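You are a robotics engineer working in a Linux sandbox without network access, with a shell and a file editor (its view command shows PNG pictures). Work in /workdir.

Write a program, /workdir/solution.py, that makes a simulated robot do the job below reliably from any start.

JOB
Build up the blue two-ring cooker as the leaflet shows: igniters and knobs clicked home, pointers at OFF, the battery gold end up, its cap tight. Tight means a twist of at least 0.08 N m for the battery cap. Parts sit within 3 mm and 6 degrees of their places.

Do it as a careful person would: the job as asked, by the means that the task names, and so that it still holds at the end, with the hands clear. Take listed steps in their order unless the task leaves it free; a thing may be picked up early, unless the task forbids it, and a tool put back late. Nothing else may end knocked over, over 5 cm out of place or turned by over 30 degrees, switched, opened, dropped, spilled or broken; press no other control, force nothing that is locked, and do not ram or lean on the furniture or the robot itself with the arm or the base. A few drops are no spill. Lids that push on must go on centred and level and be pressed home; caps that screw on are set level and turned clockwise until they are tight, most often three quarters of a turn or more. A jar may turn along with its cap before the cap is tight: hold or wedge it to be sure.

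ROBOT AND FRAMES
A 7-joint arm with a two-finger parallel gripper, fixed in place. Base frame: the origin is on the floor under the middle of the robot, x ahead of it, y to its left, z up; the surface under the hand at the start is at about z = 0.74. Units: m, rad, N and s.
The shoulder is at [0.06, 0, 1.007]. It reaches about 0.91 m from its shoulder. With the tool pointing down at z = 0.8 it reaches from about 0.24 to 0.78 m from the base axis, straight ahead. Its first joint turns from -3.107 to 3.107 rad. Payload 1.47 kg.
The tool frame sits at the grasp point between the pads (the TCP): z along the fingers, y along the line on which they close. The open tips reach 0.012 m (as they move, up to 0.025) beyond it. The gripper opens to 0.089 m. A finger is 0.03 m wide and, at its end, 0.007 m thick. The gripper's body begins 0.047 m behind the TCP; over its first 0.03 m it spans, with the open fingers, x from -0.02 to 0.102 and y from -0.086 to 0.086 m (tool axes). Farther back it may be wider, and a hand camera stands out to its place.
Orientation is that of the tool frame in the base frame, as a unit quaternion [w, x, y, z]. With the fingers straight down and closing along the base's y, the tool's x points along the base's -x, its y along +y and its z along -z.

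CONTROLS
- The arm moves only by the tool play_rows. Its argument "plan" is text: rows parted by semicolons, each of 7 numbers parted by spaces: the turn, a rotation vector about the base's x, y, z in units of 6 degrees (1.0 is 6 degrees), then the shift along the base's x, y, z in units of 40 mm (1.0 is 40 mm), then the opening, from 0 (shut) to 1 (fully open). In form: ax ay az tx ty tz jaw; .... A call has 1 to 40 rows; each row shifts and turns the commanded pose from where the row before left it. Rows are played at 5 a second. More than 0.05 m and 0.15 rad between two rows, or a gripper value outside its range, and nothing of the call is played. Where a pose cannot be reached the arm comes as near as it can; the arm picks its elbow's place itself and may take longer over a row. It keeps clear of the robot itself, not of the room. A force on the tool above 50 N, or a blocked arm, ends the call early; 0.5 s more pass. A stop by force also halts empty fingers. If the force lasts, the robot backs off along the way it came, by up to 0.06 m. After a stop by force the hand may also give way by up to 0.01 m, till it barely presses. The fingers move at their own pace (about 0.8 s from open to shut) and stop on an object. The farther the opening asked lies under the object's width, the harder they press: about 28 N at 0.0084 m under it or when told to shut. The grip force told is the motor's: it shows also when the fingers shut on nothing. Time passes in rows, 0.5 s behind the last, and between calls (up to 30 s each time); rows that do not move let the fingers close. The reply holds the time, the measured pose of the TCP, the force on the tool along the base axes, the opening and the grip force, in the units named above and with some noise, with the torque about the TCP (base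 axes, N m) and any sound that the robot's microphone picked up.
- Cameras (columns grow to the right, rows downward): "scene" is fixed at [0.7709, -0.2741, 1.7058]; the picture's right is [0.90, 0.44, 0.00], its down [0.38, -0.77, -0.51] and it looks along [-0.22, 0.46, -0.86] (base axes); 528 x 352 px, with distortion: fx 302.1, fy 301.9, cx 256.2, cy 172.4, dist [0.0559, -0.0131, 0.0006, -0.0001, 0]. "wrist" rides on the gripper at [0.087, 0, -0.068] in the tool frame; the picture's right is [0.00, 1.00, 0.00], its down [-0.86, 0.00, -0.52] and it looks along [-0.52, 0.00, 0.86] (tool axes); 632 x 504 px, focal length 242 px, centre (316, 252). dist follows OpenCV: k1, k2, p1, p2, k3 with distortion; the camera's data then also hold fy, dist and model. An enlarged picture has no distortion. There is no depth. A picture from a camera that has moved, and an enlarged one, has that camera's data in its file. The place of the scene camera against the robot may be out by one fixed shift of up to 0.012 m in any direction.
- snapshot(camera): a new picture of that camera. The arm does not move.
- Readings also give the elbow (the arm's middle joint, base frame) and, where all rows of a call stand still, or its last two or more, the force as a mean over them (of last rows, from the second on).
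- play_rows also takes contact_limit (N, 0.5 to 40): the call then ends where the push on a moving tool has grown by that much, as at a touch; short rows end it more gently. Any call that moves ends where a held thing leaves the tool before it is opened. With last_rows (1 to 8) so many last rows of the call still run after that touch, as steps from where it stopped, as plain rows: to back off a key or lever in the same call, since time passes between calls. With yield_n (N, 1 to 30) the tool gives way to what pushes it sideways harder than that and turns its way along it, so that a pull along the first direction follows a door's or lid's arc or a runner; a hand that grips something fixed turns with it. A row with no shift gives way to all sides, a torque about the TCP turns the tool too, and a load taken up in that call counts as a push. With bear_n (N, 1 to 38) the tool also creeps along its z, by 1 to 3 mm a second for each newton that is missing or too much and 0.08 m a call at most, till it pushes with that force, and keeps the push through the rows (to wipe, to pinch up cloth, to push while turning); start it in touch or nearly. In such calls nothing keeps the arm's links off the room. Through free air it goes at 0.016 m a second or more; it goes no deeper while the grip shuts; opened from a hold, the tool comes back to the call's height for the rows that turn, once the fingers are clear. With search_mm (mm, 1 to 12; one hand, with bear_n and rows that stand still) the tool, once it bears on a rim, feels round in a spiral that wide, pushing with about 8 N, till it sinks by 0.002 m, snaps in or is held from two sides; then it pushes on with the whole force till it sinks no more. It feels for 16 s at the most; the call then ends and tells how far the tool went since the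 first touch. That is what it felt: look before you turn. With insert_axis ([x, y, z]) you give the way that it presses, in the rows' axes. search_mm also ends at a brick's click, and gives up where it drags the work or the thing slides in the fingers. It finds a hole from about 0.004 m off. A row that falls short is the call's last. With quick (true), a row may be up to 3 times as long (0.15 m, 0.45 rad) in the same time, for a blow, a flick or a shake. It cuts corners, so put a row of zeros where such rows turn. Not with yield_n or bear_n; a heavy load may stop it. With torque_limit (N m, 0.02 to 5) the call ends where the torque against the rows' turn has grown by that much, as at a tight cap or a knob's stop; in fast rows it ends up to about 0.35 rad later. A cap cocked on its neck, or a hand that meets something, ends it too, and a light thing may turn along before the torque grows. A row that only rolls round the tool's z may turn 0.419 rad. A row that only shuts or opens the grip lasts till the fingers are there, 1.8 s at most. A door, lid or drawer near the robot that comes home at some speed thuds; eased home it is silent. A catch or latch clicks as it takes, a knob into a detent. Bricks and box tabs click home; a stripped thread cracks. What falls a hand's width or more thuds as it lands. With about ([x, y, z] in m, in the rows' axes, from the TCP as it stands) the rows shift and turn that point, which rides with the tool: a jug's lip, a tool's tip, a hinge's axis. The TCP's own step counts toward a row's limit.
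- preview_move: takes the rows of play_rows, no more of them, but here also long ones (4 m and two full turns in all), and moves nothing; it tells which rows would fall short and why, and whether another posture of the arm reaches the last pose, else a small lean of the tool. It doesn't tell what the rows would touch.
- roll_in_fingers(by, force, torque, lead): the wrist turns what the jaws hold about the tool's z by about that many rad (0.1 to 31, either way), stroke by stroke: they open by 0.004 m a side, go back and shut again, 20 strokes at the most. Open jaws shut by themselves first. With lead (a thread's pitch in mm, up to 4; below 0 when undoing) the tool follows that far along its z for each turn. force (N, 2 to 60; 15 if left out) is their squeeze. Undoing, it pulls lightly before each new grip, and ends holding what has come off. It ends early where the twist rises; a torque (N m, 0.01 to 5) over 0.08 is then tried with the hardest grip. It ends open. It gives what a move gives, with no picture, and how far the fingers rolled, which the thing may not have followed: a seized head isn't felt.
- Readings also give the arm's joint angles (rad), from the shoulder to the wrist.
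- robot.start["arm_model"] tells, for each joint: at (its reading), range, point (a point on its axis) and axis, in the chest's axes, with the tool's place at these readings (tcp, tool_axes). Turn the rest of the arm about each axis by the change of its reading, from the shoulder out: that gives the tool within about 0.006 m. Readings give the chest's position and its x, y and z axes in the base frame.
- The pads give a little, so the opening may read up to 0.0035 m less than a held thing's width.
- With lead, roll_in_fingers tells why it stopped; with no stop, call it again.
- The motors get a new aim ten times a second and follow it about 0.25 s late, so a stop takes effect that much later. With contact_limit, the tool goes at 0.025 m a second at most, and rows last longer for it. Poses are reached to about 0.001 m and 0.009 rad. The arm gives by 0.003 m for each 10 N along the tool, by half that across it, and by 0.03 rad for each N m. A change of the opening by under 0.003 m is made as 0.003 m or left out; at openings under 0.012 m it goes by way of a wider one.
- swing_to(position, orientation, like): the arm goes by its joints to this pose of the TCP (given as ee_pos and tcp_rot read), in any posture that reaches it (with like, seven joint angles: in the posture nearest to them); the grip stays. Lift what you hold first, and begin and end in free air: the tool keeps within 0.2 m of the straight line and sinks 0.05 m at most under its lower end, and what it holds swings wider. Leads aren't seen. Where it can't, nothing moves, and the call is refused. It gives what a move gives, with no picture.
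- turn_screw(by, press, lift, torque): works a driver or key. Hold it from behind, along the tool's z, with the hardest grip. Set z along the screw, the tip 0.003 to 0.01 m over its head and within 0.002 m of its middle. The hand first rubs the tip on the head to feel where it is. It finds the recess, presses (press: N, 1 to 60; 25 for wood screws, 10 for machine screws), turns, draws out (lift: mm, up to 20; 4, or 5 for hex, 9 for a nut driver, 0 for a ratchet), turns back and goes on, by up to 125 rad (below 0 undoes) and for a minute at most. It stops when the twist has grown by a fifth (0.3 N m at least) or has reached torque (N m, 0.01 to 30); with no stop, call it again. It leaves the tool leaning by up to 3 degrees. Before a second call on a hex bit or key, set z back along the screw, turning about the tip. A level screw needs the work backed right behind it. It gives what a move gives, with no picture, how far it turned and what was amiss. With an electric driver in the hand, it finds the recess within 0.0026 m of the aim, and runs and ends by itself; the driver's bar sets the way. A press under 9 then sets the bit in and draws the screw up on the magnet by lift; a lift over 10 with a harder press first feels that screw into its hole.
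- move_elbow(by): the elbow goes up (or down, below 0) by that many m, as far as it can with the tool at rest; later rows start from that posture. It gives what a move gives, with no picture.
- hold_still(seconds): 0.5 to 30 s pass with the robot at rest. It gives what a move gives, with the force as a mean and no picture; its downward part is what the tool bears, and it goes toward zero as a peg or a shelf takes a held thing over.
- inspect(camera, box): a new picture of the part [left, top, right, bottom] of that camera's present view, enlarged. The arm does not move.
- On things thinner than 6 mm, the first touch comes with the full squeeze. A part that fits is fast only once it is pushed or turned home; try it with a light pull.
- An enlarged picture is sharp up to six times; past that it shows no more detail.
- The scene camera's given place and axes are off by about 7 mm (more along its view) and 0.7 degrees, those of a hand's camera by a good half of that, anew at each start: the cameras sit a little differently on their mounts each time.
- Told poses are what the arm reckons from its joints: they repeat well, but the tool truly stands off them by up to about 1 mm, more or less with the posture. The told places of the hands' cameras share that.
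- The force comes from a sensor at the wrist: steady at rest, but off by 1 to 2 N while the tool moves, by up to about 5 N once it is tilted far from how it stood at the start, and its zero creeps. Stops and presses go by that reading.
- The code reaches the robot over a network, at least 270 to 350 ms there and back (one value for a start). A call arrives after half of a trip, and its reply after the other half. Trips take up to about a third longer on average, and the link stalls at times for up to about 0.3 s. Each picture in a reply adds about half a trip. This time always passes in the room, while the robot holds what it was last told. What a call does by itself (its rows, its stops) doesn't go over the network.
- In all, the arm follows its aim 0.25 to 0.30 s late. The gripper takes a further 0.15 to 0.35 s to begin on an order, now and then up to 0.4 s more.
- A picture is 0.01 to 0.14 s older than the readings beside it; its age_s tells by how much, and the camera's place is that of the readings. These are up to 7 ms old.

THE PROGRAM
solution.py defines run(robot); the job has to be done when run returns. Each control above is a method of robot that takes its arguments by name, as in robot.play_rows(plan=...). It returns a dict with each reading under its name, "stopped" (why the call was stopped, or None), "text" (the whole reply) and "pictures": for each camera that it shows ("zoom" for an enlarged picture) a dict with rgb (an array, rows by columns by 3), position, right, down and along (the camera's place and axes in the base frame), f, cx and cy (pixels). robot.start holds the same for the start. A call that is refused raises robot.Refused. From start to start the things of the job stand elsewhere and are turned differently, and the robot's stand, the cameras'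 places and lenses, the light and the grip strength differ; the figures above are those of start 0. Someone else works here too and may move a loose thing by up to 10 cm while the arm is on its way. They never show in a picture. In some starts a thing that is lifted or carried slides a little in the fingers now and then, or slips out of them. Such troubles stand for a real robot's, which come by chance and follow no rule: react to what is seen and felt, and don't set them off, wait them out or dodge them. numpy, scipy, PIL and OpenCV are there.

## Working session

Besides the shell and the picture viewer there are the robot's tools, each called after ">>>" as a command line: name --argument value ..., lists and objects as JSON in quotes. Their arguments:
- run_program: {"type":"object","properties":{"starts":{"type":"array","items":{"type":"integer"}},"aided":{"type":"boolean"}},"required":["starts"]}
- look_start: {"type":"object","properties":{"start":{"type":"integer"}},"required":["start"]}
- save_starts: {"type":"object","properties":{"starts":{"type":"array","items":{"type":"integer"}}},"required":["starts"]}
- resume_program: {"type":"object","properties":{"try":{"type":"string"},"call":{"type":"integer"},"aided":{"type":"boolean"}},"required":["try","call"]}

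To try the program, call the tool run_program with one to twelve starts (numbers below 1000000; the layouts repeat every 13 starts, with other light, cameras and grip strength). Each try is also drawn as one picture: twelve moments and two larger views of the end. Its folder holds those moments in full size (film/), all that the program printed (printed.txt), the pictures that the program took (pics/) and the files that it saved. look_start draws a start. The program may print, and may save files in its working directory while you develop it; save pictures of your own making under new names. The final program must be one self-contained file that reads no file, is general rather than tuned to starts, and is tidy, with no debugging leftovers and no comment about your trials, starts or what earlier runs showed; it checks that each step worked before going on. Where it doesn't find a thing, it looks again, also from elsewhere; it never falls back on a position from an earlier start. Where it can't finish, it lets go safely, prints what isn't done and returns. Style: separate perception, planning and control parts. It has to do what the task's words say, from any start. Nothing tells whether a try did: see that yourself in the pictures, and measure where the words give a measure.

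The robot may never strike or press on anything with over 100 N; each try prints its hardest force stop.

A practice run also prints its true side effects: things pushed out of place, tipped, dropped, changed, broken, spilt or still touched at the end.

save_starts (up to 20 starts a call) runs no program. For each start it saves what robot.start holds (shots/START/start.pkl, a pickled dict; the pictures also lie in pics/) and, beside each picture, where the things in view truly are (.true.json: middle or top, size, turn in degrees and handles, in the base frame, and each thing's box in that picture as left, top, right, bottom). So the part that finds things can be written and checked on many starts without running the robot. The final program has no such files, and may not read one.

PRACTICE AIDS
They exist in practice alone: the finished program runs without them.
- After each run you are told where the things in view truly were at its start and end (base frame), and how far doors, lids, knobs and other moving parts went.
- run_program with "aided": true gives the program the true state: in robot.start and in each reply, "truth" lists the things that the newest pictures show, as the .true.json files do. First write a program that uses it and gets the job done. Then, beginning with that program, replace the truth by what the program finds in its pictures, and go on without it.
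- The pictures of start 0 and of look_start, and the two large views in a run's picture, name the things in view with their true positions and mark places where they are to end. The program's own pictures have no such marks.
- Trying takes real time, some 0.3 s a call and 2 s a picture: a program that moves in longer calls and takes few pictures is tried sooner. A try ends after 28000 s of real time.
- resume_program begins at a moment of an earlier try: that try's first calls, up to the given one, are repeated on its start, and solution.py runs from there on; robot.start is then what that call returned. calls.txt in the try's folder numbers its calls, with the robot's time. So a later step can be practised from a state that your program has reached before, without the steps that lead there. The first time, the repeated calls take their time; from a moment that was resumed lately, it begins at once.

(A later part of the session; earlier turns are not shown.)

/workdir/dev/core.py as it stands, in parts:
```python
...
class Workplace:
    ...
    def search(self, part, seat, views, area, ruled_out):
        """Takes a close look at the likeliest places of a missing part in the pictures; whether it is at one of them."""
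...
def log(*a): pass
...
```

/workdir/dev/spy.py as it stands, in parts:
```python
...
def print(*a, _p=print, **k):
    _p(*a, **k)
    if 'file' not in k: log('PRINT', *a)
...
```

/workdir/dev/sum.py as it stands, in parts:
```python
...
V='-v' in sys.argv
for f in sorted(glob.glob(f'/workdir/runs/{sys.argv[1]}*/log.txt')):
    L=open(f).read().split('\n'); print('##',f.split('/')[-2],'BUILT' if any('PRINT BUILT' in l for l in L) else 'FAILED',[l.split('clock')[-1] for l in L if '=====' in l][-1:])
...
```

>>> run_program --starts '[26,27,28,29,30,31,32,33,35,36,37,38]' --aided true

```text
start 26: the program ran to its end; ended at 1649 s after 783 calls; force stops 0; side effects: none; picture: runs/017_start26/film.png
truly, at the start (base frame, m): mixing tube middle [0.127, 0.44, 0.751], turned 173.0 degrees; large burner crown middle [0.201, 0.455, 0.761], turned 47.0 degrees; large burner cap middle [0.292, 0.391, 0.759], turned -45.0 degrees; round pan support middle [0.386, 0.598, 0.777], turned -90.0 degrees; mixing tube middle [0.841, -0.112, 0.748], turned -134.0 degrees; small burner crown middle [0.707, -0.126, 0.761], turned 22.0 degrees; small burner cap middle [0.702, -0.019, 0.759], turned -45.0 degrees; round pan support middle [0.808, 0.059, 0.779], turned -45.0 degrees; igniter battery middle [0.378, 0.206, 0.777], turned -119.0 degrees; spark igniter middle [0.315, 0.333, 0.756], turned 117.0 degrees; control knob middle [0.271, 0.247, 0.759], turned 100.0 degrees; spark igniter middle [0.609, -0.073, 0.756], turned 20.0 degrees; control knob middle [0.516, 0.002, 0.759], turned -151.0 degrees; battery cap middle [0.474, 0.069, 0.766], turned -90.0 degrees
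truly, at the end (base frame, m): large burner crown middle [0.516, 0.323, 0.824], turned 46.0 degrees; large burner cap middle [0.516, 0.322, 0.834], turned 134.0 degrees; round pan support middle [0.516, 0.322, 0.831], turned -135.0 degrees; small burner crown middle [0.635, 0.204, 0.824], turned 22.0 degrees; small burner cap middle [0.635, 0.204, 0.834], turned 31.0 degrees; round pan support middle [0.635, 0.204, 0.831], turned -45.0 degrees; spark igniter middle [0.542, 0.297, 0.822], turned -77.0 degrees; control knob middle [0.43, 0.238, 0.816], turned -46.0 degrees; spark igniter middle [0.613, 0.226, 0.822], turned 147.0 degrees; control knob middle [0.549, 0.119, 0.816], turned -45.0 degrees; battery cap middle [0.493, 0.182, 0.824], turned -71.0 degrees; two-ring cooker body middle [0.556, 0.245, 0.786], turned -45.0 degrees; birch plywood board middle [0.534, 0.223, 0.753], turned -45.0 degrees; leaflet middle [0.81, 0.414, 0.873], turned -33.0 degrees
BUILT

start 27: the program ran to its end; ended at 1512 s after 764 calls; force stops 0; side effects: none; picture: runs/017_start27/film.png
truly, at the start (base frame, m): mixing tube middle [0.419, 0.469, 0.763], turned 104.0 degrees; large burner crown middle [0.146, 0.447, 0.761], turned -64.0 degrees; large burner cap middle [0.257, 0.426, 0.759], turned -45.0 degrees; round pan support middle [0.273, 0.625, 0.778], turned -108.0 degrees; mixing tube middle [0.701, -0.105, 0.763], turned 59.0 degrees; small burner crown middle [0.663, -0.149, 0.755], turned 36.0 degrees; small burner cap middle [0.61, 0.031, 0.759], turned -9.0 degrees; round pan support middle [0.837, 0.132, 0.779], turned -96.0 degrees; igniter battery middle [0.342, 0.24, 0.777], turned -2.0 degrees; spark igniter middle [0.233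, 0.362, 0.756], turned 2.0 degrees; control knob middle [0.256, 0.281, 0.763], turned -3.0 degrees; spark igniter middle [0.518, 0.001, 0.744], turned -35.0 degrees; control knob middle [0.47, 0.047, 0.759], turned 147.0 degrees; battery cap middle [0.41, 0.069, 0.754], turned 145.0 degrees; two-ring cooker body middle [0.52, 0.28, 0.786], turned -45.0 degrees; birch plywood board middle [0.499, 0.258, 0.753], turned -45.0 degrees
truly, at the end (base frame, m): large burner crown middle [0.481, 0.358, 0.824], turned 27.0 degrees; large burner cap middle [0.481, 0.358, 0.834], turned 45.0 degrees; round pan support middle [0.481, 0.359, 0.831], turned -135.0 degrees; small burner crown middle [0.599, 0.24, 0.824], turned 114.0 degrees; small burner cap middle [0.599, 0.24, 0.834], turned -24.0 degrees; round pan support middle [0.6, 0.24, 0.831], turned -135.0 degrees; spark igniter middle [0.507, 0.332, 0.822], turned -96.0 degrees; control knob middle [0.395, 0.273, 0.816], turned -45.0 degrees; spark igniter middle [0.578, 0.261, 0.822], turned -168.0 degrees; control knob middle [0.514, 0.154, 0.816], turned -44.0 degrees; battery cap middle [0.458, 0.217, 0.824], turned -145.0 degrees; two-ring cooker body middle [0.521, 0.28, 0.786], turned -45.0 degrees; birch plywood board middle [0.499, 0.258, 0.753], turned -45.0 degrees; leaflet middle [0.705, 0.502, 0.873], turned -45.0 degrees
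battery cap: it is no longer where it was
BUILT

start 28: the program ran to its end; ended at 1489 s after 773 calls; force stops 0; side effects: none; picture: runs/017_start28/film.png
truly, at the start (base frame, m): mixing tube middle [0.211, 0.443, 0.763], turned -145.0 degrees; large burner crown middle [0.15, 0.534, 0.757], turned 10.0 degrees; large burner cap middle [0.292, 0.462, 0.759], turned -45.0 degrees; round pan support middle [0.387, 0.63, 0.779], turned -90.0 degrees; mixing tube middle [0.725, -0.081, 0.763], turned 124.0 degrees; small burner crown middle [0.744, 0.055, 0.761], turned -18.0 degrees; small burner cap middle [0.679, 0.013, 0.759], turned 78.0 degrees; round pan support middle [0.844, 0.124, 0.779], turned -137.0 degrees; igniter battery middle [0.429, 0.231, 0.777], turned 47.0 degrees; spark igniter middle [0.267, 0.318, 0.744], turned -102.0 degrees; control knob middle [0.33, 0.286, 0.763], turned -153.0 degrees; spark igniter middle [0.571, 0.013, 0.744], turned -78.0 degrees; control knob middle [0.513, 0.074, 0.758], turned -30.0 degrees; battery cap middle [0.462, 0.189, 0.766], turned 56.0 degrees
truly, at the end (base frame, m): large burner crown middle [0.516, 0.393, 0.824], turned -173.0 degrees; large burner cap middle [0.516, 0.393, 0.834], turned 15.0 degrees; round pan support middle [0.516, 0.393, 0.831], turned -135.0 degrees; small burner crown middle [0.634, 0.275, 0.824], turned 72.0 degrees; small burner cap middle [0.634, 0.275, 0.834], turned -56.0 degrees; round pan support middle [0.634, 0.274, 0.831], turned -135.0 degrees; spark igniter middle [0.542, 0.367, 0.822], turned 12.0 degrees; control knob middle [0.43, 0.308, 0.816], turned -44.0 degrees; spark igniter middle [0.613, 0.297, 0.822], turned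 -5.0 degrees; control knob middle [0.549, 0.19, 0.816], turned -45.0 degrees; battery cap middle [0.493, 0.253, 0.824], turned 92.0 degrees; two-ring cooker body middle [0.556, 0.315, 0.786], turned -45.0 degrees; birch plywood board middle [0.534, 0.294, 0.753], turned -45.0 degrees; leaflet middle [0.784, 0.502, 0.873], turned -48.0 degrees
right igniter: it slipped out of the fingers
small burner cap: it slipped out of the fingers
BUILT

start 29: the program ran to its end; ended at 1519 s after 724 calls; force stops 0; side effects: none; picture: runs/017_start29/film.png
truly, at the start (base frame, m): large burner crown middle [0.369, 0.399, 0.761], turned -28.0 degrees; large burner cap middle [0.272, 0.343, 0.759], turned -45.0 degrees; round pan support middle [0.289, 0.553, 0.778], turned 1.0 degrees; mixing tube middle [0.772, -0.182, 0.748], turned -135.0 degrees; small burner crown middle [0.595, -0.134, 0.761], turned -109.0 degrees; small burner cap middle [0.629, -0.023, 0.759], turned -24.0 degrees; round pan support middle [0.813, 0.007, 0.779], turned 120.0 degrees; igniter battery middle [0.392, 0.121, 0.777], turned 76.0 degrees; spark igniter middle [0.217, 0.224, 0.744], turned 149.0 degrees; control knob middle [0.306, 0.14, 0.759], turned -117.0 degrees; spark igniter middle [0.546, -0.034, 0.756], turned 122.0 degrees; control knob middle [0.465, -0.004, 0.763], turned -130.0 degrees; battery cap middle [0.419, 0.082, 0.766], turned 112.0 degrees; two-ring cooker body middle [0.52, 0.209, 0.786], turned -45.0 degrees; birch plywood board middle [0.499, 0.187, 0.753], turned -45.0 degrees
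truly, at the end (base frame, m): large burner crown middle [0.48, 0.287, 0.824], turned -29.0 degrees; large burner cap middle [0.479, 0.287, 0.834], turned 0.0 degrees; round pan support middle [0.479, 0.287, 0.831], turned -45.0 degrees; small burner crown middle [0.598, 0.169, 0.824], turned -110.0 degrees; small burner cap middle [0.599, 0.17, 0.834], turned 36.0 degrees; round pan support middle [0.6, 0.169, 0.831], turned 45.0 degrees; spark igniter middle [0.507, 0.261, 0.822], turned -57.0 degrees; control knob middle [0.394, 0.202, 0.816], turned -46.0 degrees; spark igniter middle [0.577, 0.19, 0.822], turned 116.0 degrees; control knob middle [0.513, 0.083, 0.816], turned -44.0 degrees; battery cap middle [0.457, 0.146, 0.824], turned 132.0 degrees; two-ring cooker body middle [0.52, 0.209, 0.786], turned -45.0 degrees; birch plywood board middle [0.499, 0.187, 0.753], turned -45.0 degrees; leaflet middle [0.68, 0.464, 0.873], turned -47.0 degrees
BUILT

start 30: the program ran to its end; ended at 1554 s after 793 calls; force stops 0; side effects: none; picture: runs/017_start30/film.png
truly, at the start (base frame, m): mixing tube middle [0.314, 0.539, 0.763], turned 40.0 degrees; large burner crown middle [0.124, 0.484, 0.761], turned 40.0 degrees; large burner cap middle [0.281, 0.458, 0.759], turned 138.0 degrees; round pan support middle [0.197, 0.646, 0.779], turned 167.0 degrees; mixing tube middle [0.784, 0.037, 0.763], turned -34.0 degrees; small burner crown middle [0.643, -0.01, 0.761], turned 12.0 degrees; small burner cap middle [0.634, 0.098, 0.759], turned -70.0 degrees; round pan support middle [0.808, 0.188, 0.779], turned -146.0 degrees; igniter battery middle [0.361, 0.276, 0.777], turned -45.0 degrees; spark igniter middle [0.273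, 0.386, 0.756], turned -8.0 degrees; control knob middle [0.301, 0.336, 0.763], turned -70.0 degrees; spark igniter middle [0.572, 0.13, 0.756], turned 116.0 degrees; control knob middle [0.506, 0.113, 0.763], turned -150.0 degrees; battery cap middle [0.468, 0.178, 0.766], turned -64.0 degrees
truly, at the end (base frame, m): large burner crown middle [0.481, 0.429, 0.824], turned 130.0 degrees; large burner cap middle [0.481, 0.429, 0.834], turned -57.0 degrees; round pan support middle [0.481, 0.43, 0.831], turned 135.0 degrees; small burner crown middle [0.599, 0.31, 0.824], turned 12.0 degrees; small burner cap middle [0.599, 0.31, 0.834], turned 20.0 degrees; round pan support middle [0.6, 0.311, 0.831], turned 135.0 degrees; spark igniter middle [0.507, 0.403, 0.822], turned -32.0 degrees; control knob middle [0.395, 0.344, 0.816], turned -45.0 degrees; spark igniter middle [0.578, 0.332, 0.822], turned 145.0 degrees; control knob middle [0.514, 0.225, 0.816], turned -44.0 degrees; battery cap middle [0.458, 0.288, 0.824], turned -64.0 degrees; two-ring cooker body middle [0.521, 0.351, 0.786], turned -45.0 degrees; birch plywood board middle [0.499, 0.329, 0.753], turned -45.0 degrees; leaflet middle [0.713, 0.584, 0.873], turned -41.0 degrees
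BUILT

start 31: the program ran to its end; ended at 1424 s after 732 calls; force stops 0; side effects: none; picture: runs/017_start31/film.png
truly, at the start (base frame, m): mixing tube middle [0.178, 0.578, 0.763], turned 25.0 degrees; large burner crown middle [0.115, 0.523, 0.761], turned 17.0 degrees; large burner cap middle [0.274, 0.485, 0.759], turned -57.0 degrees; round pan support middle [0.328, 0.677, 0.779], turned -104.0 degrees; mixing tube middle [0.419, 0.246, 0.763], turned -139.0 degrees; small burner crown middle [0.751, -0.018, 0.761], turned 138.0 degrees; small burner cap middle [0.7, 0.075, 0.759], turned 12.0 degrees; round pan support middle [0.849, 0.159, 0.779], turned -3.0 degrees; igniter battery middle [0.321, 0.237, 0.747], turned 137.0 degrees; spark igniter middle [0.294, 0.419, 0.756], turned 15.0 degrees; control knob middle [0.271, 0.357, 0.763], turned 101.0 degrees; spark igniter middle [0.55, 0.032, 0.744], turned 152.0 degrees; control knob middle [0.452, 0.132, 0.758], turned -119.0 degrees; battery cap middle [0.371, 0.183, 0.754], turned 123.0 degrees; two-ring cooker body middle [0.52, 0.351, 0.786], turned -45.0 degrees; birch plywood board middle [0.499, 0.329, 0.753], turned -45.0 degrees
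truly, at the end (base frame, m): large burner crown middle [0.481, 0.429, 0.824], turned 19.0 degrees; large burner cap middle [0.481, 0.428, 0.834], turned 78.0 degrees; round pan support middle [0.481, 0.429, 0.831], turned -135.0 degrees; small burner crown middle [0.599, 0.31, 0.824], turned -177.0 degrees; small burner cap middle [0.599, 0.31, 0.834], turned 87.0 degrees; round pan support middle [0.6, 0.31, 0.831], turned -44.0 degrees; spark igniter middle [0.507, 0.403, 0.822], turned -77.0 degrees; control knob middle [0.395, 0.344, 0.816], turned -46.0 degrees; spark igniter middle [0.578, 0.332, 0.822], turned 143.0 degrees; control knob middle [0.514, 0.225, 0.816], turned -45.0 degrees; battery cap middle [0.458, 0.288, 0.824], turned -130.0 degrees; two-ring cooker body middle [0.521, 0.351, 0.786], turned -45.0 degrees; birch plywood board middle [0.499, 0.329, 0.753], turned -45.0 degrees; leaflet middle [0.718, 0.568, 0.873], turned -31.0 degrees
BUILT

start 32: the program ran to its end; ended at 1534 s after 736 calls; force stops 0; side effects: none; picture: runs/017_start32/film.png
truly, at the start (base frame, m): mixing tube middle [0.266, 0.126, 0.751], turned -92.0 degrees; large burner crown middle [0.343, 0.332, 0.761], turned 6.0 degrees; large burner cap middle [0.383, 0.22, 0.759], turned -90.0 degrees; round pan support middle [0.517, 0.262, 0.779], turned 77.0 degrees; mixing tube middle [0.309, -0.432, 0.763], turned -113.0 degrees; small burner crown middle [0.304, -0.511, 0.755], turned -72.0 degrees; small burner cap middle [0.417, -0.349, 0.759], turned -94.0 degrees; round pan support middle [0.548, -0.43, 0.779], turned 72.0 degrees; igniter battery middle [0.244, -0.01, 0.747], turned -89.0 degrees; spark igniter middle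 [0.319, 0.202, 0.756], turned 77.0 degrees; control knob middle [0.304, 0.048, 0.763], turned 31.0 degrees; spark igniter middle [0.351, -0.334, 0.756], turned -28.0 degrees; control knob middle [0.3, -0.215, 0.763], turned -65.0 degrees; battery cap middle [0.3, -0.13, 0.766], turned -90.0 degrees; two-ring cooker body middle [0.466, -0.07, 0.786], turned -90.0 degrees; birch plywood board middle [0.435, -0.07, 0.753], turned -90.0 degrees
truly, at the end (base frame, m): large burner crown middle [0.493, 0.014, 0.824], turned 97.0 degrees; large burner cap middle [0.493, 0.013, 0.84], turned 135.0 degrees; round pan support middle [0.493, 0.014, 0.831], turned 0.0 degrees; small burner crown middle [0.494, -0.154, 0.824], turned -75.0 degrees; small burner cap middle [0.494, -0.154, 0.834], turned 26.0 degrees; round pan support middle [0.494, -0.153, 0.831], turned 0.0 degrees; spark igniter middle [0.493, -0.023, 0.822], turned -78.0 degrees; control knob middle [0.372, 0.014, 0.816], turned -89.0 degrees; spark igniter middle [0.493, -0.123, 0.822], turned 100.0 degrees; control knob middle [0.372, -0.154, 0.816], turned -90.0 degrees; battery cap middle [0.377, -0.07, 0.824], turned 48.0 degrees; two-ring cooker body middle [0.466, -0.07, 0.786], turned -90.0 degrees; birch plywood board middle [0.435, -0.07, 0.753], turned -90.0 degrees; leaflet middle [0.726, -0.066, 0.873], turned -95.0 degrees
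large burner cap: it slipped out of the fingers
BUILT

start 33: the program ran to its end; ended at 1387 s after 699 calls; force stops 2, the hardest at 72 N; side effects: none; picture: runs/017_start33/film.png
truly, at the start (base frame, m): mixing tube middle [0.397, 0.443, 0.763], turned 134.0 degrees; large burner crown middle [0.236, 0.375, 0.761], turned 34.0 degrees; large burner cap middle [0.363, 0.391, 0.759], turned -45.0 degrees; round pan support middle [0.316, 0.557, 0.778], turned -1.0 degrees; mixing tube middle [0.557, 0.106, 0.763], turned -135.0 degrees; small burner crown middle [0.818, -0.165, 0.761], turned -145.0 degrees; small burner cap middle [0.752, 0.02, 0.759], turned 93.0 degrees; round pan support middle [0.942, -0.018, 0.779], turned 113.0 degrees; igniter battery middle [0.425, 0.217, 0.777], turned 40.0 degrees; control knob middle [0.388, 0.317, 0.763], turned 127.0 degrees; spark igniter middle [0.621, -0.046, 0.744], turned 51.0 degrees; control knob middle [0.588, 0.016, 0.763], turned 105.0 degrees; battery cap middle [0.534, 0.071, 0.766], turned 31.0 degrees
truly, at the end (base frame, m): large burner crown middle [0.586, 0.323, 0.824], turned 139.0 degrees; large burner cap middle [0.587, 0.323, 0.834], turned -45.0 degrees; round pan support middle [0.586, 0.323, 0.831], turned -45.0 degrees; small burner crown middle [0.704, 0.203, 0.824], turned -40.0 degrees; small burner cap middle [0.705, 0.203, 0.834], turned 78.0 degrees; round pan support middle [0.704, 0.203, 0.831], turned -135.0 degrees; spark igniter middle [0.612, 0.296, 0.822], turned -58.0 degrees; control knob middle [0.499, 0.238, 0.816], turned -45.0 degrees; spark igniter middle [0.682, 0.225, 0.822], turned 33.0 degrees; control knob middle [0.618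, 0.119, 0.816], turned -46.0 degrees; battery cap middle [0.562, 0.182, 0.824], turned 82.0 degrees; two-ring cooker body middle [0.625, 0.244, 0.786], turned -45.0 degrees; birch plywood board middle [0.605, 0.223, 0.753], turned -45.0 degrees; leaflet middle [0.801, 0.471, 0.873], turned -37.0 degrees
BUILT

start 35: the program ran to its end; ended at 1411 s after 728 calls; force stops 0; side effects: none; picture: runs/017_start35/film.png
truly, at the start (base frame, m): mixing tube middle [0.168, 0.404, 0.763], turned -126.0 degrees; large burner crown middle [0.238, 0.489, 0.761], turned 47.0 degrees; large burner cap middle [0.288, 0.398, 0.759], turned 21.0 degrees; round pan support middle [0.34, 0.629, 0.777], turned -9.0 degrees; mixing tube middle [0.578, -0.074, 0.748], turned 132.0 degrees; small burner crown middle [0.652, -0.112, 0.761], turned -72.0 degrees; small burner cap middle [0.617, 0.024, 0.759], turned -63.0 degrees; round pan support middle [0.723, 0.109, 0.779], turned 44.0 degrees; igniter battery middle [0.361, 0.205, 0.777], turned -45.0 degrees; spark igniter middle [0.242, 0.268, 0.744], turned -139.0 degrees; control knob middle [0.333, 0.24, 0.763], turned 114.0 degrees; spark igniter middle [0.552, 0.017, 0.756], turned 139.0 degrees; control knob middle [0.518, 0.056, 0.763], turned -57.0 degrees; battery cap middle [0.445, 0.12, 0.766], turned -45.0 degrees; two-ring cooker body middle [0.52, 0.28, 0.786], turned -45.0 degrees
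truly, at the end (base frame, m): large burner crown middle [0.48, 0.358, 0.824], turned 47.0 degrees; large burner cap middle [0.48, 0.358, 0.834], turned 21.0 degrees; round pan support middle [0.481, 0.358, 0.831], turned -45.0 degrees; small burner crown middle [0.599, 0.239, 0.824], turned -73.0 degrees; small burner cap middle [0.599, 0.238, 0.834], turned -63.0 degrees; round pan support middle [0.599, 0.239, 0.831], turned 45.0 degrees; spark igniter middle [0.507, 0.332, 0.822], turned 82.0 degrees; control knob middle [0.395, 0.273, 0.816], turned -43.0 degrees; spark igniter middle [0.578, 0.261, 0.822], turned 76.0 degrees; control knob middle [0.514, 0.154, 0.816], turned -44.0 degrees; battery cap middle [0.458, 0.217, 0.824], turned 149.0 degrees; two-ring cooker body middle [0.521, 0.28, 0.786], turned -45.0 degrees; birch plywood board middle [0.499, 0.258, 0.753], turned -45.0 degrees; leaflet middle [0.765, 0.447, 0.873], turned -47.0 degrees
BUILT

start 36: the program ran to its end; ended at 1441 s after 705 calls; force stops 0; side effects: none; picture: runs/017_start36/film.png
truly, at the start (base frame, m): mixing tube middle [0.263, 0.205, 0.751], turned -129.0 degrees; large burner crown middle [0.334, 0.215, 0.761], turned 111.0 degrees; large burner cap middle [0.383, 0.083, 0.759], turned 102.0 degrees; round pan support middle [0.521, 0.138, 0.779], turned 86.0 degrees; mixing tube middle [0.286, -0.393, 0.763], turned 139.0 degrees; small burner crown middle [0.488, -0.612, 0.755], turned -74.0 degrees; small burner cap middle [0.342, -0.502, 0.759], turned -91.0 degrees; round pan support middle [0.51, -0.451, 0.779], turned 65.0 degrees; igniter battery middle [0.318, -0.081, 0.777], turned -81.0 degrees; spark igniter middle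 [0.28, 0.022, 0.756], turned 78.0 degrees; control knob middle [0.3, -0.025, 0.763], turned -115.0 degrees; spark igniter middle [0.253, -0.454, 0.745], turned 11.0 degrees; control knob middle [0.261, -0.307, 0.757], turned 90.0 degrees; battery cap middle [0.283, -0.211, 0.766], turned 103.0 degrees; two-ring cooker body middle [0.466, -0.17, 0.786], turned -90.0 degrees; birch plywood board middle [0.435, -0.17, 0.753], turned -90.0 degrees
truly, at the end (base frame, m): large burner crown middle [0.493, -0.087, 0.824], turned -40.0 degrees; large burner cap middle [0.493, -0.087, 0.834], turned -63.0 degrees; round pan support middle [0.492, -0.087, 0.831], turned 0.0 degrees; small burner crown middle [0.493, -0.255, 0.824], turned 118.0 degrees; small burner cap middle [0.492, -0.255, 0.834], turned -62.0 degrees; round pan support middle [0.493, -0.255, 0.831], turned 90.0 degrees; spark igniter middle [0.493, -0.124, 0.822], turned -145.0 degrees; control knob middle [0.372, -0.086, 0.816], turned -90.0 degrees; spark igniter middle [0.493, -0.224, 0.822], turned -169.0 degrees; control knob middle [0.372, -0.254, 0.816], turned -88.0 degrees; battery cap middle [0.377, -0.17, 0.824], turned 104.0 degrees; two-ring cooker body middle [0.466, -0.17, 0.786], turned -90.0 degrees; birch plywood board middle [0.435, -0.17, 0.753], turned -90.0 degrees; leaflet middle [0.73, -0.257, 0.873], turned -89.0 degrees
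BUILT

start 37: the program ran to its end; ended at 1746 s after 846 calls; force stops 0; side effects: none; picture: runs/017_start37/film.png
truly, at the start (base frame, m): mixing tube middle [0.552, 0.065, 0.763], turned -61.0 degrees; large burner crown middle [0.312, 0.222, 0.756], turned 84.0 degrees; large burner cap middle [0.433, 0.12, 0.759], turned -90.0 degrees; round pan support middle [0.6, 0.198, 0.779], turned 146.0 degrees; mixing tube middle [0.491, -0.508, 0.763], turned -35.0 degrees; small burner crown middle [0.492, -0.611, 0.755], turned 141.0 degrees; small burner cap middle [0.429, -0.505, 0.759], turned 40.0 degrees; round pan support middle [0.637, -0.544, 0.777], turned 24.0 degrees; igniter battery middle [0.333, -0.152, 0.777], turned -144.0 degrees; spark igniter middle [0.376, 0.032, 0.756], turned 37.0 degrees; control knob middle [0.334, -0.001, 0.763], turned 109.0 degrees; spark igniter middle [0.397, -0.417, 0.756], turned -83.0 degrees; control knob middle [0.339, -0.363, 0.763], turned -93.0 degrees; battery cap middle [0.35, -0.23, 0.766], turned -90.0 degrees
truly, at the end (base frame, m): large burner crown middle [0.543, -0.085, 0.824], turned -10.0 degrees; large burner cap middle [0.543, -0.085, 0.834], turned -45.0 degrees; round pan support middle [0.544, -0.085, 0.831], turned 90.0 degrees; small burner crown middle [0.543, -0.254, 0.824], turned -61.0 degrees; small burner cap middle [0.543, -0.253, 0.834], turned -169.0 degrees; round pan support middle [0.544, -0.253, 0.831], turned -90.0 degrees; spark igniter middle [0.544, -0.223, 0.822], turned 93.0 degrees; control knob middle [0.422, -0.086, 0.816], turned -91.0 degrees; spark igniter middle [0.544, -0.123, 0.822], turned -93.0 degrees; control knob middle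 [0.423, -0.254, 0.816], turned -90.0 degrees; battery cap middle [0.428, -0.17, 0.824], turned 45.0 degrees; two-ring cooker body middle [0.517, -0.17, 0.786], turned -90.0 degrees; birch plywood board middle [0.485, -0.17, 0.753], turned -90.0 degrees; leaflet middle [0.796, -0.18, 0.873], turned -98.0 degrees
left igniter: the fingers did not close on it as they should
BUILT

start 38: the program ran to its end; ended at 1543 s after 756 calls; force stops 1, the hardest at 73 N; side effects: none; picture: runs/017_start38/film.png
truly, at the start (base frame, m): mixing tube middle [0.387, 0.362, 0.763], turned 24.0 degrees; large burner crown middle [0.246, 0.383, 0.761], turned -71.0 degrees; large burner cap middle [0.327, 0.426, 0.759], turned -45.0 degrees; round pan support middle [0.4, 0.585, 0.779], turned 62.0 degrees; mixing tube middle [0.598, 0.056, 0.763], turned 142.0 degrees; small burner crown middle [0.81, -0.076, 0.761], turned 45.0 degrees; small burner cap middle [0.736, -0.033, 0.759], turned -33.0 degrees; round pan support middle [0.899, 0.1, 0.779], turned -95.0 degrees; igniter battery middle [0.395, 0.218, 0.777], turned 179.0 degrees; spark igniter middle [0.307, 0.342, 0.756], turned -21.0 degrees; control knob middle [0.338, 0.284, 0.763], turned 30.0 degrees; spark igniter middle [0.632, -0.06, 0.744], turned -56.0 degrees; control knob middle [0.585, 0.002, 0.758], turned 70.0 degrees; battery cap middle [0.537, 0.099, 0.766], turned 12.0 degrees
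truly, at the end (base frame, m): large burner crown middle [0.551, 0.359, 0.824], turned -26.0 degrees; large burner cap middle [0.552, 0.36, 0.834], turned 15.0 degrees; round pan support middle [0.551, 0.359, 0.831], turned 45.0 degrees; small burner crown middle [0.67, 0.24, 0.824], turned 15.0 degrees; small burner cap middle [0.67, 0.24, 0.834], turned 117.0 degrees; round pan support middle [0.671, 0.241, 0.831], turned -135.0 degrees; spark igniter middle [0.578, 0.332, 0.822], turned -25.0 degrees; control knob middle [0.466, 0.273, 0.816], turned -44.0 degrees; spark igniter middle [0.648, 0.261, 0.822], turned 169.0 degrees; control knob middle [0.584, 0.154, 0.816], turned -44.0 degrees; battery cap middle [0.529, 0.217, 0.824], turned 19.0 degrees; two-ring cooker body middle [0.591, 0.28, 0.786], turned -45.0 degrees; birch plywood board middle [0.569, 0.258, 0.753], turned -45.0 degrees; leaflet middle [0.774, 0.508, 0.873], turned -45.0 degrees
right pan support: the arm does not get there
right pan support: the fingers met something on their way
right pan support: the fingers are empty
BUILT
```

```bash
cd /workdir; python3 dev/sum.py 017 | cut -c1-170
```

```text
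## 017_start26 BUILT [' 1629.7']
  s6 [425] measure large burner cap e 0.05 c 0.07 moved [-8.3 -8. 10.4] < [59.2 5.1 10.2] tilt 32/0>
  s6 [432] measure large burner cap e 0.06 c 0.18 moved [-10.3 -1.5 10.8] < [57.2 11.5 10.6] tilt 32/0>
  s6 [441] search large burner cap ['0.75/0.88'] < [-0.3 0.2 -1. ] tilt 4/0>
## 017_start27 BUILT [' 1492.2']
  s11 [572] hover e 0.01 shift [0.3 0.2 -0. ] < [-56.7 80.3 0. ] tilt 0/0>
  s11 [572] PRINT battery cap: it is no longer where it was
  s11 [580] measure battery cap e 0.03 c 0.00 moved [9.9 10.3 -0.5] < [-47. 90.4 -0.4] tilt 85/0>
  s11 [587] measure battery cap e 0.04 c 0.00 moved [10.1 -4.6 1.3] < [-46.9 75.5 1.4] tilt 92/0>
  s11 [596] search battery cap ['0.67/0.91'] < [1.3 0.1 -1.1] tilt 1/0>
## 017_start28 BUILT [' 1468.7']
  s1 [160] STOP play_rows stopped in row 3: the held thing left the tool; the commanded pose is now the measured one
  s1 [160] PRINT right igniter: it slipped out of the fingers
  s1 [171] search igniter ['0.44/0.95', '0.33/0.40', '0.26/1.00', '0.22/0.40', '0.14/0.60'] < [-0.5 -1.8 1.6] tilt 91/90>
  s5 [400] hold e 0.31 shift [-1.9 0. 0.2] turn [0.2 5.9 -0. ] < [2. -3.7 -4.6] tilt 6/1>
  s7 [461] STOP play_rows stopped in row 5: the held thing left the tool; the commanded pose is now the measured one
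  s7 [461] PRINT small burner cap: it slipped out of the fingers
  s7 [472] search small burner cap ['0.78/0.75'] < [-0.7 -2.2 2.1] tilt 4/0>
## 017_start29 BUILT [' 1500.0']
## 017_start30 BUILT [' 1534.8']
  s1 [147] measure igniter e 0.16 c 0.81 moved [-1.2 2.3 2.5] < [-118. 36.2 -3. ] tilt 104/90>
  s1 [153] measure igniter e 0.14 c 0.81 moved [2. -2. -1.8] < [-114.9 32. -7.6] tilt 94/90>
  s1 [162] search igniter ['0.29/1.00', '0.35/0.40', '0.30/0.40', '0.21/0.40', '0.21/0.40'] < [64.9 77.8 1.9] tilt 88/90>
  s1 [168] measure igniter e 0.15 c 0.40 moved [-8.9 7.9 -4. ] < [58.2 88.1 -1.8] tilt 98/90>
  s1 [174] measure igniter e 0.17 c 0.40 moved [1.7 -0.1 3.7] < [-62.2 -135.2 -11. ] tilt 92/0>
  s1 [180] measure igniter e 0.22 c 0.40 moved [1.1 0.6 4.4] < [34. 78.8 58.2] tilt 87/90>
  s1 [186] measure igniter e 0.12 c 0.40 moved [-9.2 8.7 11. ] < [-92.2 113.6 61.4] tilt 3/90>
  s1 [219] search igniter ['0.40/0.40', '0.33/0.84', '0.32/0.40', '0.25/0.71', '0.25/0.40'] < [-141.6 -53.9 -2.8] tilt 4/0>
  s1 [225] measure igniter e 0.13 c 0.40 moved [-8.4 -9.8 -13.4] < [-148.7 -64.6 -14.5] tilt 92/0>
  s1 [231] measure igniter e 0.19 c 0.34 moved [0.4 -0.4 -1.3] < [254. 92.9 -8.8] tilt 81/90>
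  s1 [237] measure igniter e 0.22 c 0.40 moved [0.7 -8.7 -10.9] < [-36. 127.8 -15.9] tilt 81/0>
  s1 [243] measure igniter e 0.47 c 0.61 moved [-0.4 -0.3 -0.5] < [0.3 0.4 0.3] tilt 90/90>
  s6 [773] measure large burner cap e 0.76 c 0.22 moved [0.3 0.2 -0.1] < [0.7 0.4 0.6] tilt 0/0>
## 017_start31 BUILT [' 1405.6']
  s0 [71] measure igniter e 0.47 c 0.70 moved [0.1 0.9 0.3] < [0.5 -0.1 0.9] tilt 90/90>
## 017_start32 BUILT [' 1515.3']
  s6 [349] STOP play_rows stopped in row 8: the held thing left the tool; the commanded pose is now the measured one
  s6 [349] PRINT large burner cap: it slipped out of the fingers
  s6 [366] search large burner cap ['0.78/0.93'] < [0.1 1.3 -4.9] tilt 4/180>
## 017_start33 BUILT [' 1367.9']
  s3 [285] STOP play_rows stopped in row 2: the force on the tool passed its limit at 52 N (the readings are from after the stop); the commanded pose is no
  s3 [286] STOP play_rows stopped in row 1: the force on the tool passed its limit at 72 N (the readings are from after the stop); the commanded pose is no
  s3 [286] felt in [-3.2 0.8 0.5] [1. -0.2 1.7]
  s13 [651] misfit 2.0 0.7 0.8 [-1.4 -1.7 0.7]
  s13 [673] misfit 1.9 0.2 1.2 [-1.1 -1.5 0.2]
## 017_start35 BUILT [' 1392.3']
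## 017_start36 BUILT [' 1421.0']
  s13 [679] misfit 0.2 -0.5 3.3 [0. -0.2 -0.5]
## 017_start37 BUILT [' 1727.8']
  s0 [97] PRINT left igniter: the fingers did not close on it as they should
  s0 [105] measure igniter e 0.03 c 0.01 moved [-8.6 11.4 -0.4] < [1. 117.1 -0.7] tilt 95/90>
  s0 [111] measure igniter e 0.04 c 0.08 moved [-10.4 10.5 1.4] < [-3.7 117.8 1.1] tilt 96/90>
  s0 [120] search igniter ['0.42/0.52', '0.31/0.40', '0.20/0.79', '0.21/0.40', '0.21/0.39'] < [1.5 0.6 0.2] tilt 92/90>
  s1 [208] measure igniter e 0.41 c 0.57 moved [-0.3 -0.8 -0.5] < [99.3 -359.1 -72.6] tilt 90/0>
  s1 [214] measure igniter e 0.40 c 0.58 moved [-0.3 -0.9 -0.5] < [99.3 -359.2 -72.6] tilt 91/0>
  s1 [223] search igniter ['0.37/0.61', '0.30/0.96', '0.25/0.40', '0.18/0.40', '0.15/0.92'] < [99.4 -358.6 -71.5] tilt 91/0>
  s1 [229] measure igniter e 0.40 c 0.55 moved [-0.1 -0.4 -0.7] < [99.2 -359. -72.3] tilt 90/0>
  s1 [235] measure igniter e 0.16 c 0.97 moved [0.2 -0.1 0.4] < [22.8 -471.9 -72.6] tilt 78/0>
  s1 [241] measure igniter e 0.16 c 0.40 moved [-9. -2.1 6.9] < [76.9 -201.9 -11.7] tilt 89/0>
  s1 [274] search igniter ['0.37/0.67', '0.23/0.53', '0.25/0.42', '0.22/0.40', '0.17/0.40'] < [-105.3 241.5 -10.5] tilt 128/90>
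  s1 [280] measure igniter e 0.15 c 0.32 moved [5.6 -11.4 -0. ] < [-98.6 231. -11.4] tilt 94/90>
  s6 [532] misfit 1.9 0.1 0.9 [-1.8 -0.7 0.1]
## 017_start38 BUILT [' 1522.3']
  s9 [470] PRINT right pan support: the arm does not get there
  s9 [486] PRINT right pan support: the fingers met something on their way
  s9 [505] STOP play_rows stopped in row 14: the force on the tool passed its limit at 73 N (the readings are from after the stop); the commanded pose is n
  s9 [509] PRINT right pan support: the fingers are empty
  s9 [526] search pan support ['0.68/0.69'] < [0.4 2.1 -0.7] tilt 3/3>
  s10 [590] measure battery e 0.74 c 0.25 moved [0.4 0.2 -0.2] < [0.3 1.7 -0.4] tilt 0/0>
  s6 [736] misfit 1.9 0.4 0.3 [-0.4 1.9 0.4]
```

```bash
cd /workdir; cat > dev/rep.py <<'E'
"""rep.py RUN a b: compact replies and log lines for calls a..b"""
import re,sys
d='/workdir/runs/'+sys.argv[1]; a,b=map(int,sys.argv[2:4]); out=[]
for l in open(d+'/replies.txt'):
    m=re.match(r'(\d+) (\w+) (\{.*?\}) (\d+) (.*)',l)
    if not m or not a<=int(m[1])<=b: continue
    t=m[5]
    if 'ee_pos' in t:
        g=lambda k:(re.search(k+r': (\[.*?\]|\S+)',t) or [0,''])[1].replace(',','')
        extra=[p for p in t.split(' | ') if not re.match(r'(clock|ee_pos|tcp_rot|ft_|mean|finger_gap|grasp_f|joint|elbow|chest)',p)]
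        t=f"{g('ee_pos')} F{g('ft_force')} gap {g('finger_gap')} "+(f"q{g('joint angles')} " if '-q' in sys.argv else '')+' '.join(extra)[:170]
    out.append((int(m[1]),0,f"{m[1]} {m[2][:4]} {m[3] if m[2]!='inspect' and m[3]!='{}' else ''} r{m[4]} {t[:330]}"))
for l in open(d+'/log.txt'):
    m=re.match(r'\[(\d+)\] (.*)',l)
    if m and a<=int(m[1])<=b and not m[2].startswith(('STOP','PREVIEW')): out.append((int(m[1]),1,'      # '+re.sub(r'\s+',' ',m[2])[:150]))
for *_,t in sorted(out,key=lambda x:x[:2]): print(t)
E
python3 dev/rep.py 017_start33 276 290; echo; python3 dev/rep.py 017_start38 464 512 -q | grep -v "every row\|times; it"
```

```text
276 prev  r26 every row is in reach
277 play  r28 [0.703 0.2058 0.8825] F[0.4 0.1 -0.3] gap 0.0161 
278 prev  r1 every row is in reach
279 insp  r1 4.35 times; it has an f, cx and cy of its own
      # hold e 0.67 shift [0.1 0.5 0.4] turn [-1. 0.1 -0.1] <est-true [-0.8 0.3 -2. ] tilt 1/1>
      # fixture [ 0.1 -0.4 -0. ]
280 play  r1 [0.7045 0.205 0.8826] F[0.2 0.2 -0.2] gap 0.0161 
281 play {'contact_limit': 4} r7 [0.7045 0.2051 0.8602] F[0.2 0.2 -0.3] gap 0.0161 
282 play  r2 [0.7045 0.2051 0.8603] F[0.2 0.3 -0.4] gap 0.0161 
283 play {'contact_limit': 5.0} r3 [0.7048 0.205 0.8543] F[0.3 0.2 -0.1] gap 0.0161 
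284 play {'contact_limit': 4.0} r7 [0.7045 0.2055 0.8518] F[-0.2 0.5 -0.3] gap 0.0161 stopped in row 5: the force on the tool changed by as much as was asked; the commanded pose now lies on the row's line, as far along as the tool got
      # lowered [-0. 0.7 3.8] lift 0.0 [-0.4 0.2 0.1]
285 play {'bear_n': 10, 'search_mm': 2.0, 'insert_axis': [0, 0, -1]} r2 [0.7011 0.2055 0.8508] F[0.9 0.0 2.2] gap 0.0161 the tool went since the first touch: [-0.0034, -0.0002, 0.004] stops so far: 1, the hardest at 52 N stopped in row 2: the force on the tool passed its limit at 52 N (the 
      #  felt stopped in row 2: the force on the tool passed its limit at 52 N (the readings are from after the stop); the commanded pose is now the measured 
286 play  r3 [0.7013 0.2056 0.8485] F[1.2 0.1 1.3] gap 0.0161 stops so far: 2, the hardest at 72 N stopped in row 1: the force on the tool passed its limit at 72 N (the readings are from after the stop); the commanded pose is now th
      # felt in [-3.2 0.8 0.5] [ 1. -0.2 1.7]
287 play  r2 [0.7005 0.2055 0.8468] F[0.4 0.1 3.8] gap 0.0232 stops so far: 2, the hardest at 72 N
288 play  r6 [0.7014 0.2057 0.8926] F[0.0 0.0 -0.1] gap 0.0232 stops so far: 2, the hardest at 72 N
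289 prev  r5 every row is in reach
290 play  r4 [0.6819 0.2309 0.9105] F[0.5 0.0 -0.1] gap 0.0883 stops so far: 2, the hardest at 72 N

466 play  r29 [0.8102 0.1436 0.8877] F[-0.5 -0.4 0.5] gap 0.0889 q[0.625 1.021 -0.567 1.033 -0.169 0.869 -0.251] 
      # measure pan support e 0.68 c 0.81 moved [ 0. -0.1 0.2] <est-true [0.6 1. 0. ] tilt 0/0>
      # move seat cost 0.2 w 6 tilt 22
469 play  r8 [0.8412 0.0506 0.8618] F[-0.7 0.4 0.9] gap 0.013 q[0.019 1.119 -0.045 0.724 0.337 1.018 -0.834] 
470 prev  r1 would fall short: row 1 (row 1: the arm is stretched; short by 0.01 m and 0.0 rad; no clear posture reaches the last pose from here; it does with the tool turned by [0.332, -0.401, 0.0] rad about the base axes)
      # PRINT right pan support: the arm does not get there
471 play  r2 [0.8412 0.0511 0.8614] F[0.0 0.0 0.1] gap 0.013 q[0.021 1.121 -0.045 0.723 0.335 1.019 -0.834] 
472 play  r6 [0.8408 0.0512 0.9063] F[-0.2 0.1 0.4] gap 0.013 q[0.014 1.119 -0.047 0.597 0.316 1.14 -0.796] 
474 play  r8 [0.8317 0.0431 0.8959] F[-0.2 0.1 0.2] gap 0.0886 q[-0.08 1.126 0.007 0.639 0.534 1.18 -0.169] 
477 play  r11 [0.8115 0.1169 0.8967] F[-0.3 -0.1 0.8] gap 0.0886 q[0.469 0.89 -0.396 1.145 -0.077 0.775 -0.375] 
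      # measure pan support e 0.68 c 0.92 moved [-0. 0.1 0.4] <est-true [0.5 1. 0.4] tilt 0/0>
      # move seat cost 0.2 w 6 tilt 23
480 play  r29 [0.8422 0.0524 0.8622] F[-0.1 -0.1 0.6] gap 0.0137 q[0.155 1.171 -0.44 0.67 0.724 1.105 2.21] 
      # hover e 0.71 shift [-0.5 -0.1 -0.1] <est-true [0.1 0.9 0.3] tilt 0/0>
483 play  r2 [0.8423 0.052 0.8621] F[-0.2 0.0 0.2] gap 0.0137 q[0.155 1.171 -0.44 0.672 0.724 1.105 2.208] 
484 play {'contact_limit': 4.0} r11 [0.853 0.0632 0.8181] F[0.0 0.2 0.7] gap 0.0137 q[0.073 1.414 -0.389 0.326 0.684 1.147 2.3] 
485 play {'contact_limit': 3.0} r8 [0.853 0.0635 0.8156] F[-0.1 0.2 0.1] gap 0.0137 q[0.035 1.36 -0.089 0.417 0.38 1.077 2.332] out of reach, approached as far as the arm can: row 4 (row 4: the arm is stretched; short by 0.003 m and 0.0 rad)
      # at grasp [ 1.5 1.5 -5.5] [ 0.1 0.2 -0.1]
486 play  r7 [0.8398 0.0511 0.8614] F[-0.3 -0.1 0.5] gap 0.0137 q[0.038 1.103 -0.091 0.754 0.396 1.009 2.279] 
      # PRINT right pan support: the fingers met something on their way
487 play  r2 [0.8399 0.0512 0.8615] F[-0.2 -0.2 0.7] gap 0.0137 q[0.038 1.105 -0.091 0.752 0.396 1.009 2.279] 
488 play  r6 [0.8406 0.0507 0.9066] F[0.2 0.2 0.5] gap 0.0137 q[0.03 1.107 -0.098 0.621 0.379 1.131 2.321] 
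490 play  r19 [0.8223 0.1678 0.8874] F[-0.2 0.1 0.3] gap 0.0889 q[0.504 0.929 -0.353 1.136 -0.225 0.663 1.815] 
493 play  r22 [0.831 0.0212 0.8805] F[-0.3 -0.2 0.1] gap 0.0889 q[-0.29 1.278 0.497 0.525 0.258 1.215 -0.15] 
      # measure pan support e 0.69 c 0.80 moved [-0.1 -0.1 0.6] <est-true [0.5 0.9 1. ] tilt 0/0>
      # move seat cost 0.5 w 6 tilt 38
496 play  r12 [0.8296 0.0408 0.85] F[-0.2 -0.3 0.3] gap 0.013 q[-0.374 0.979 0.541 1.257 0.077 0.527 -0.923] 
      # hover e 0.69 shift [ 0.1 -0.1 -0. ] <est-true [0.6 0.8 1. ] tilt 0/0>
499 play  r2 [0.8295 0.0409 0.8496] F[0.2 0.0 0.7] gap 0.013 q[-0.374 0.979 0.541 1.257 0.077 0.527 -0.923] 
500 play {'contact_limit': 4.0} r11 [0.8523 0.0597 0.8123] F[-0.1 -0.1 0.9] gap 0.013 q[-0.284 1.126 0.508 1.087 0.058 0.522 -0.906] 
501 play {'contact_limit': 3.0} r7 [0.8542 0.0637 0.8066] F[-0.6 0.1 0.6] gap 0.013 q[-0.272 1.147 0.504 1.065 0.054 0.52 -0.902] 
      # at grasp [-0.4 -1. -0.6] [-0.8 0.1 -0.1]
502 play  r2 [0.8545 0.0634 0.8068] F[0.3 -0.8 0.7] gap 0.0061 q[-0.272 1.145 0.503 1.066 0.054 0.518 -0.902] 
      # gripped gap 6.1 of 6.0 [ 0.1 -0.8 0. ]
503 play  r5 [0.8549 0.0635 0.831] F[0.0 0.2 -2.4] gap 0.0061 q[-0.272 1.103 0.503 1.068 0.056 0.555 -0.883] 
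505 play  r14 [0.6761 0.1747 0.9048] F[-0.1 -1.4 1.0] gap 0.0 q[-0.548 0.757 0.848 1.576 0.147 0.897 -1.539] stops so far: 1, the hardest at 73 N stopped in row 14: the force on the tool passed its limit at 73 N (the readings are from after the stop); the commanded pose is now t
506 play  r3 [0.6749 0.1753 0.9985] F[-0.2 0.0 -3.2] gap 0.0 q[-0.555 0.654 0.885 1.447 0.175 1.089 -1.457] stops so far: 1, the hardest at 73 N
507 swin {'position': [0.6701885691291266, 0.18251007161323562, 1.0], 'orientation': [-0.22744703171983435, 0.669123771117018, 0.6700373490125443, 0.22713691381239454], 'like': [0.015335368282842831, 0.504304572794098, 0.08400310220477679, 1.3949605704643482, 0.6486172560454625, 1.252588165144819, -1.6968559082411614]} r1 [0.6702 0.1824 0.9995] F[0.1 -0.4 -3.0] gap 0.0 q[0.002 0.503 0.103 1.398 0.637 1.244 -1.693] stops so far: 1, the hardest at 73 N
      # swing
509 play  r4 [0.6691 0.1834 0.8899] F[-0.4 1.7 -3.0] gap 0.0 q[-0.009 0.606 0.133 1.543 0.688 1.045 -1.843] stops so far: 1, the hardest at 73 N
      # PRINT right pan support: the fingers are empty
510 play  r2 [0.6701 0.1829 0.8908] F[-0.2 0.0 -1.3] gap 0.013 q[-0.009 0.607 0.133 1.538 0.686 1.047 -1.841] stops so far: 1, the hardest at 73 N
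511 play  r6 [0.6702 0.1821 0.9362] F[0.2 0.0 0.6] gap 0.013 q[-0.014 0.555 0.131 1.496 0.661 1.124 -1.78] stops so far: 1, the hardest at 73 N
      # ===== 7 small burner cap clock 1018.6
```

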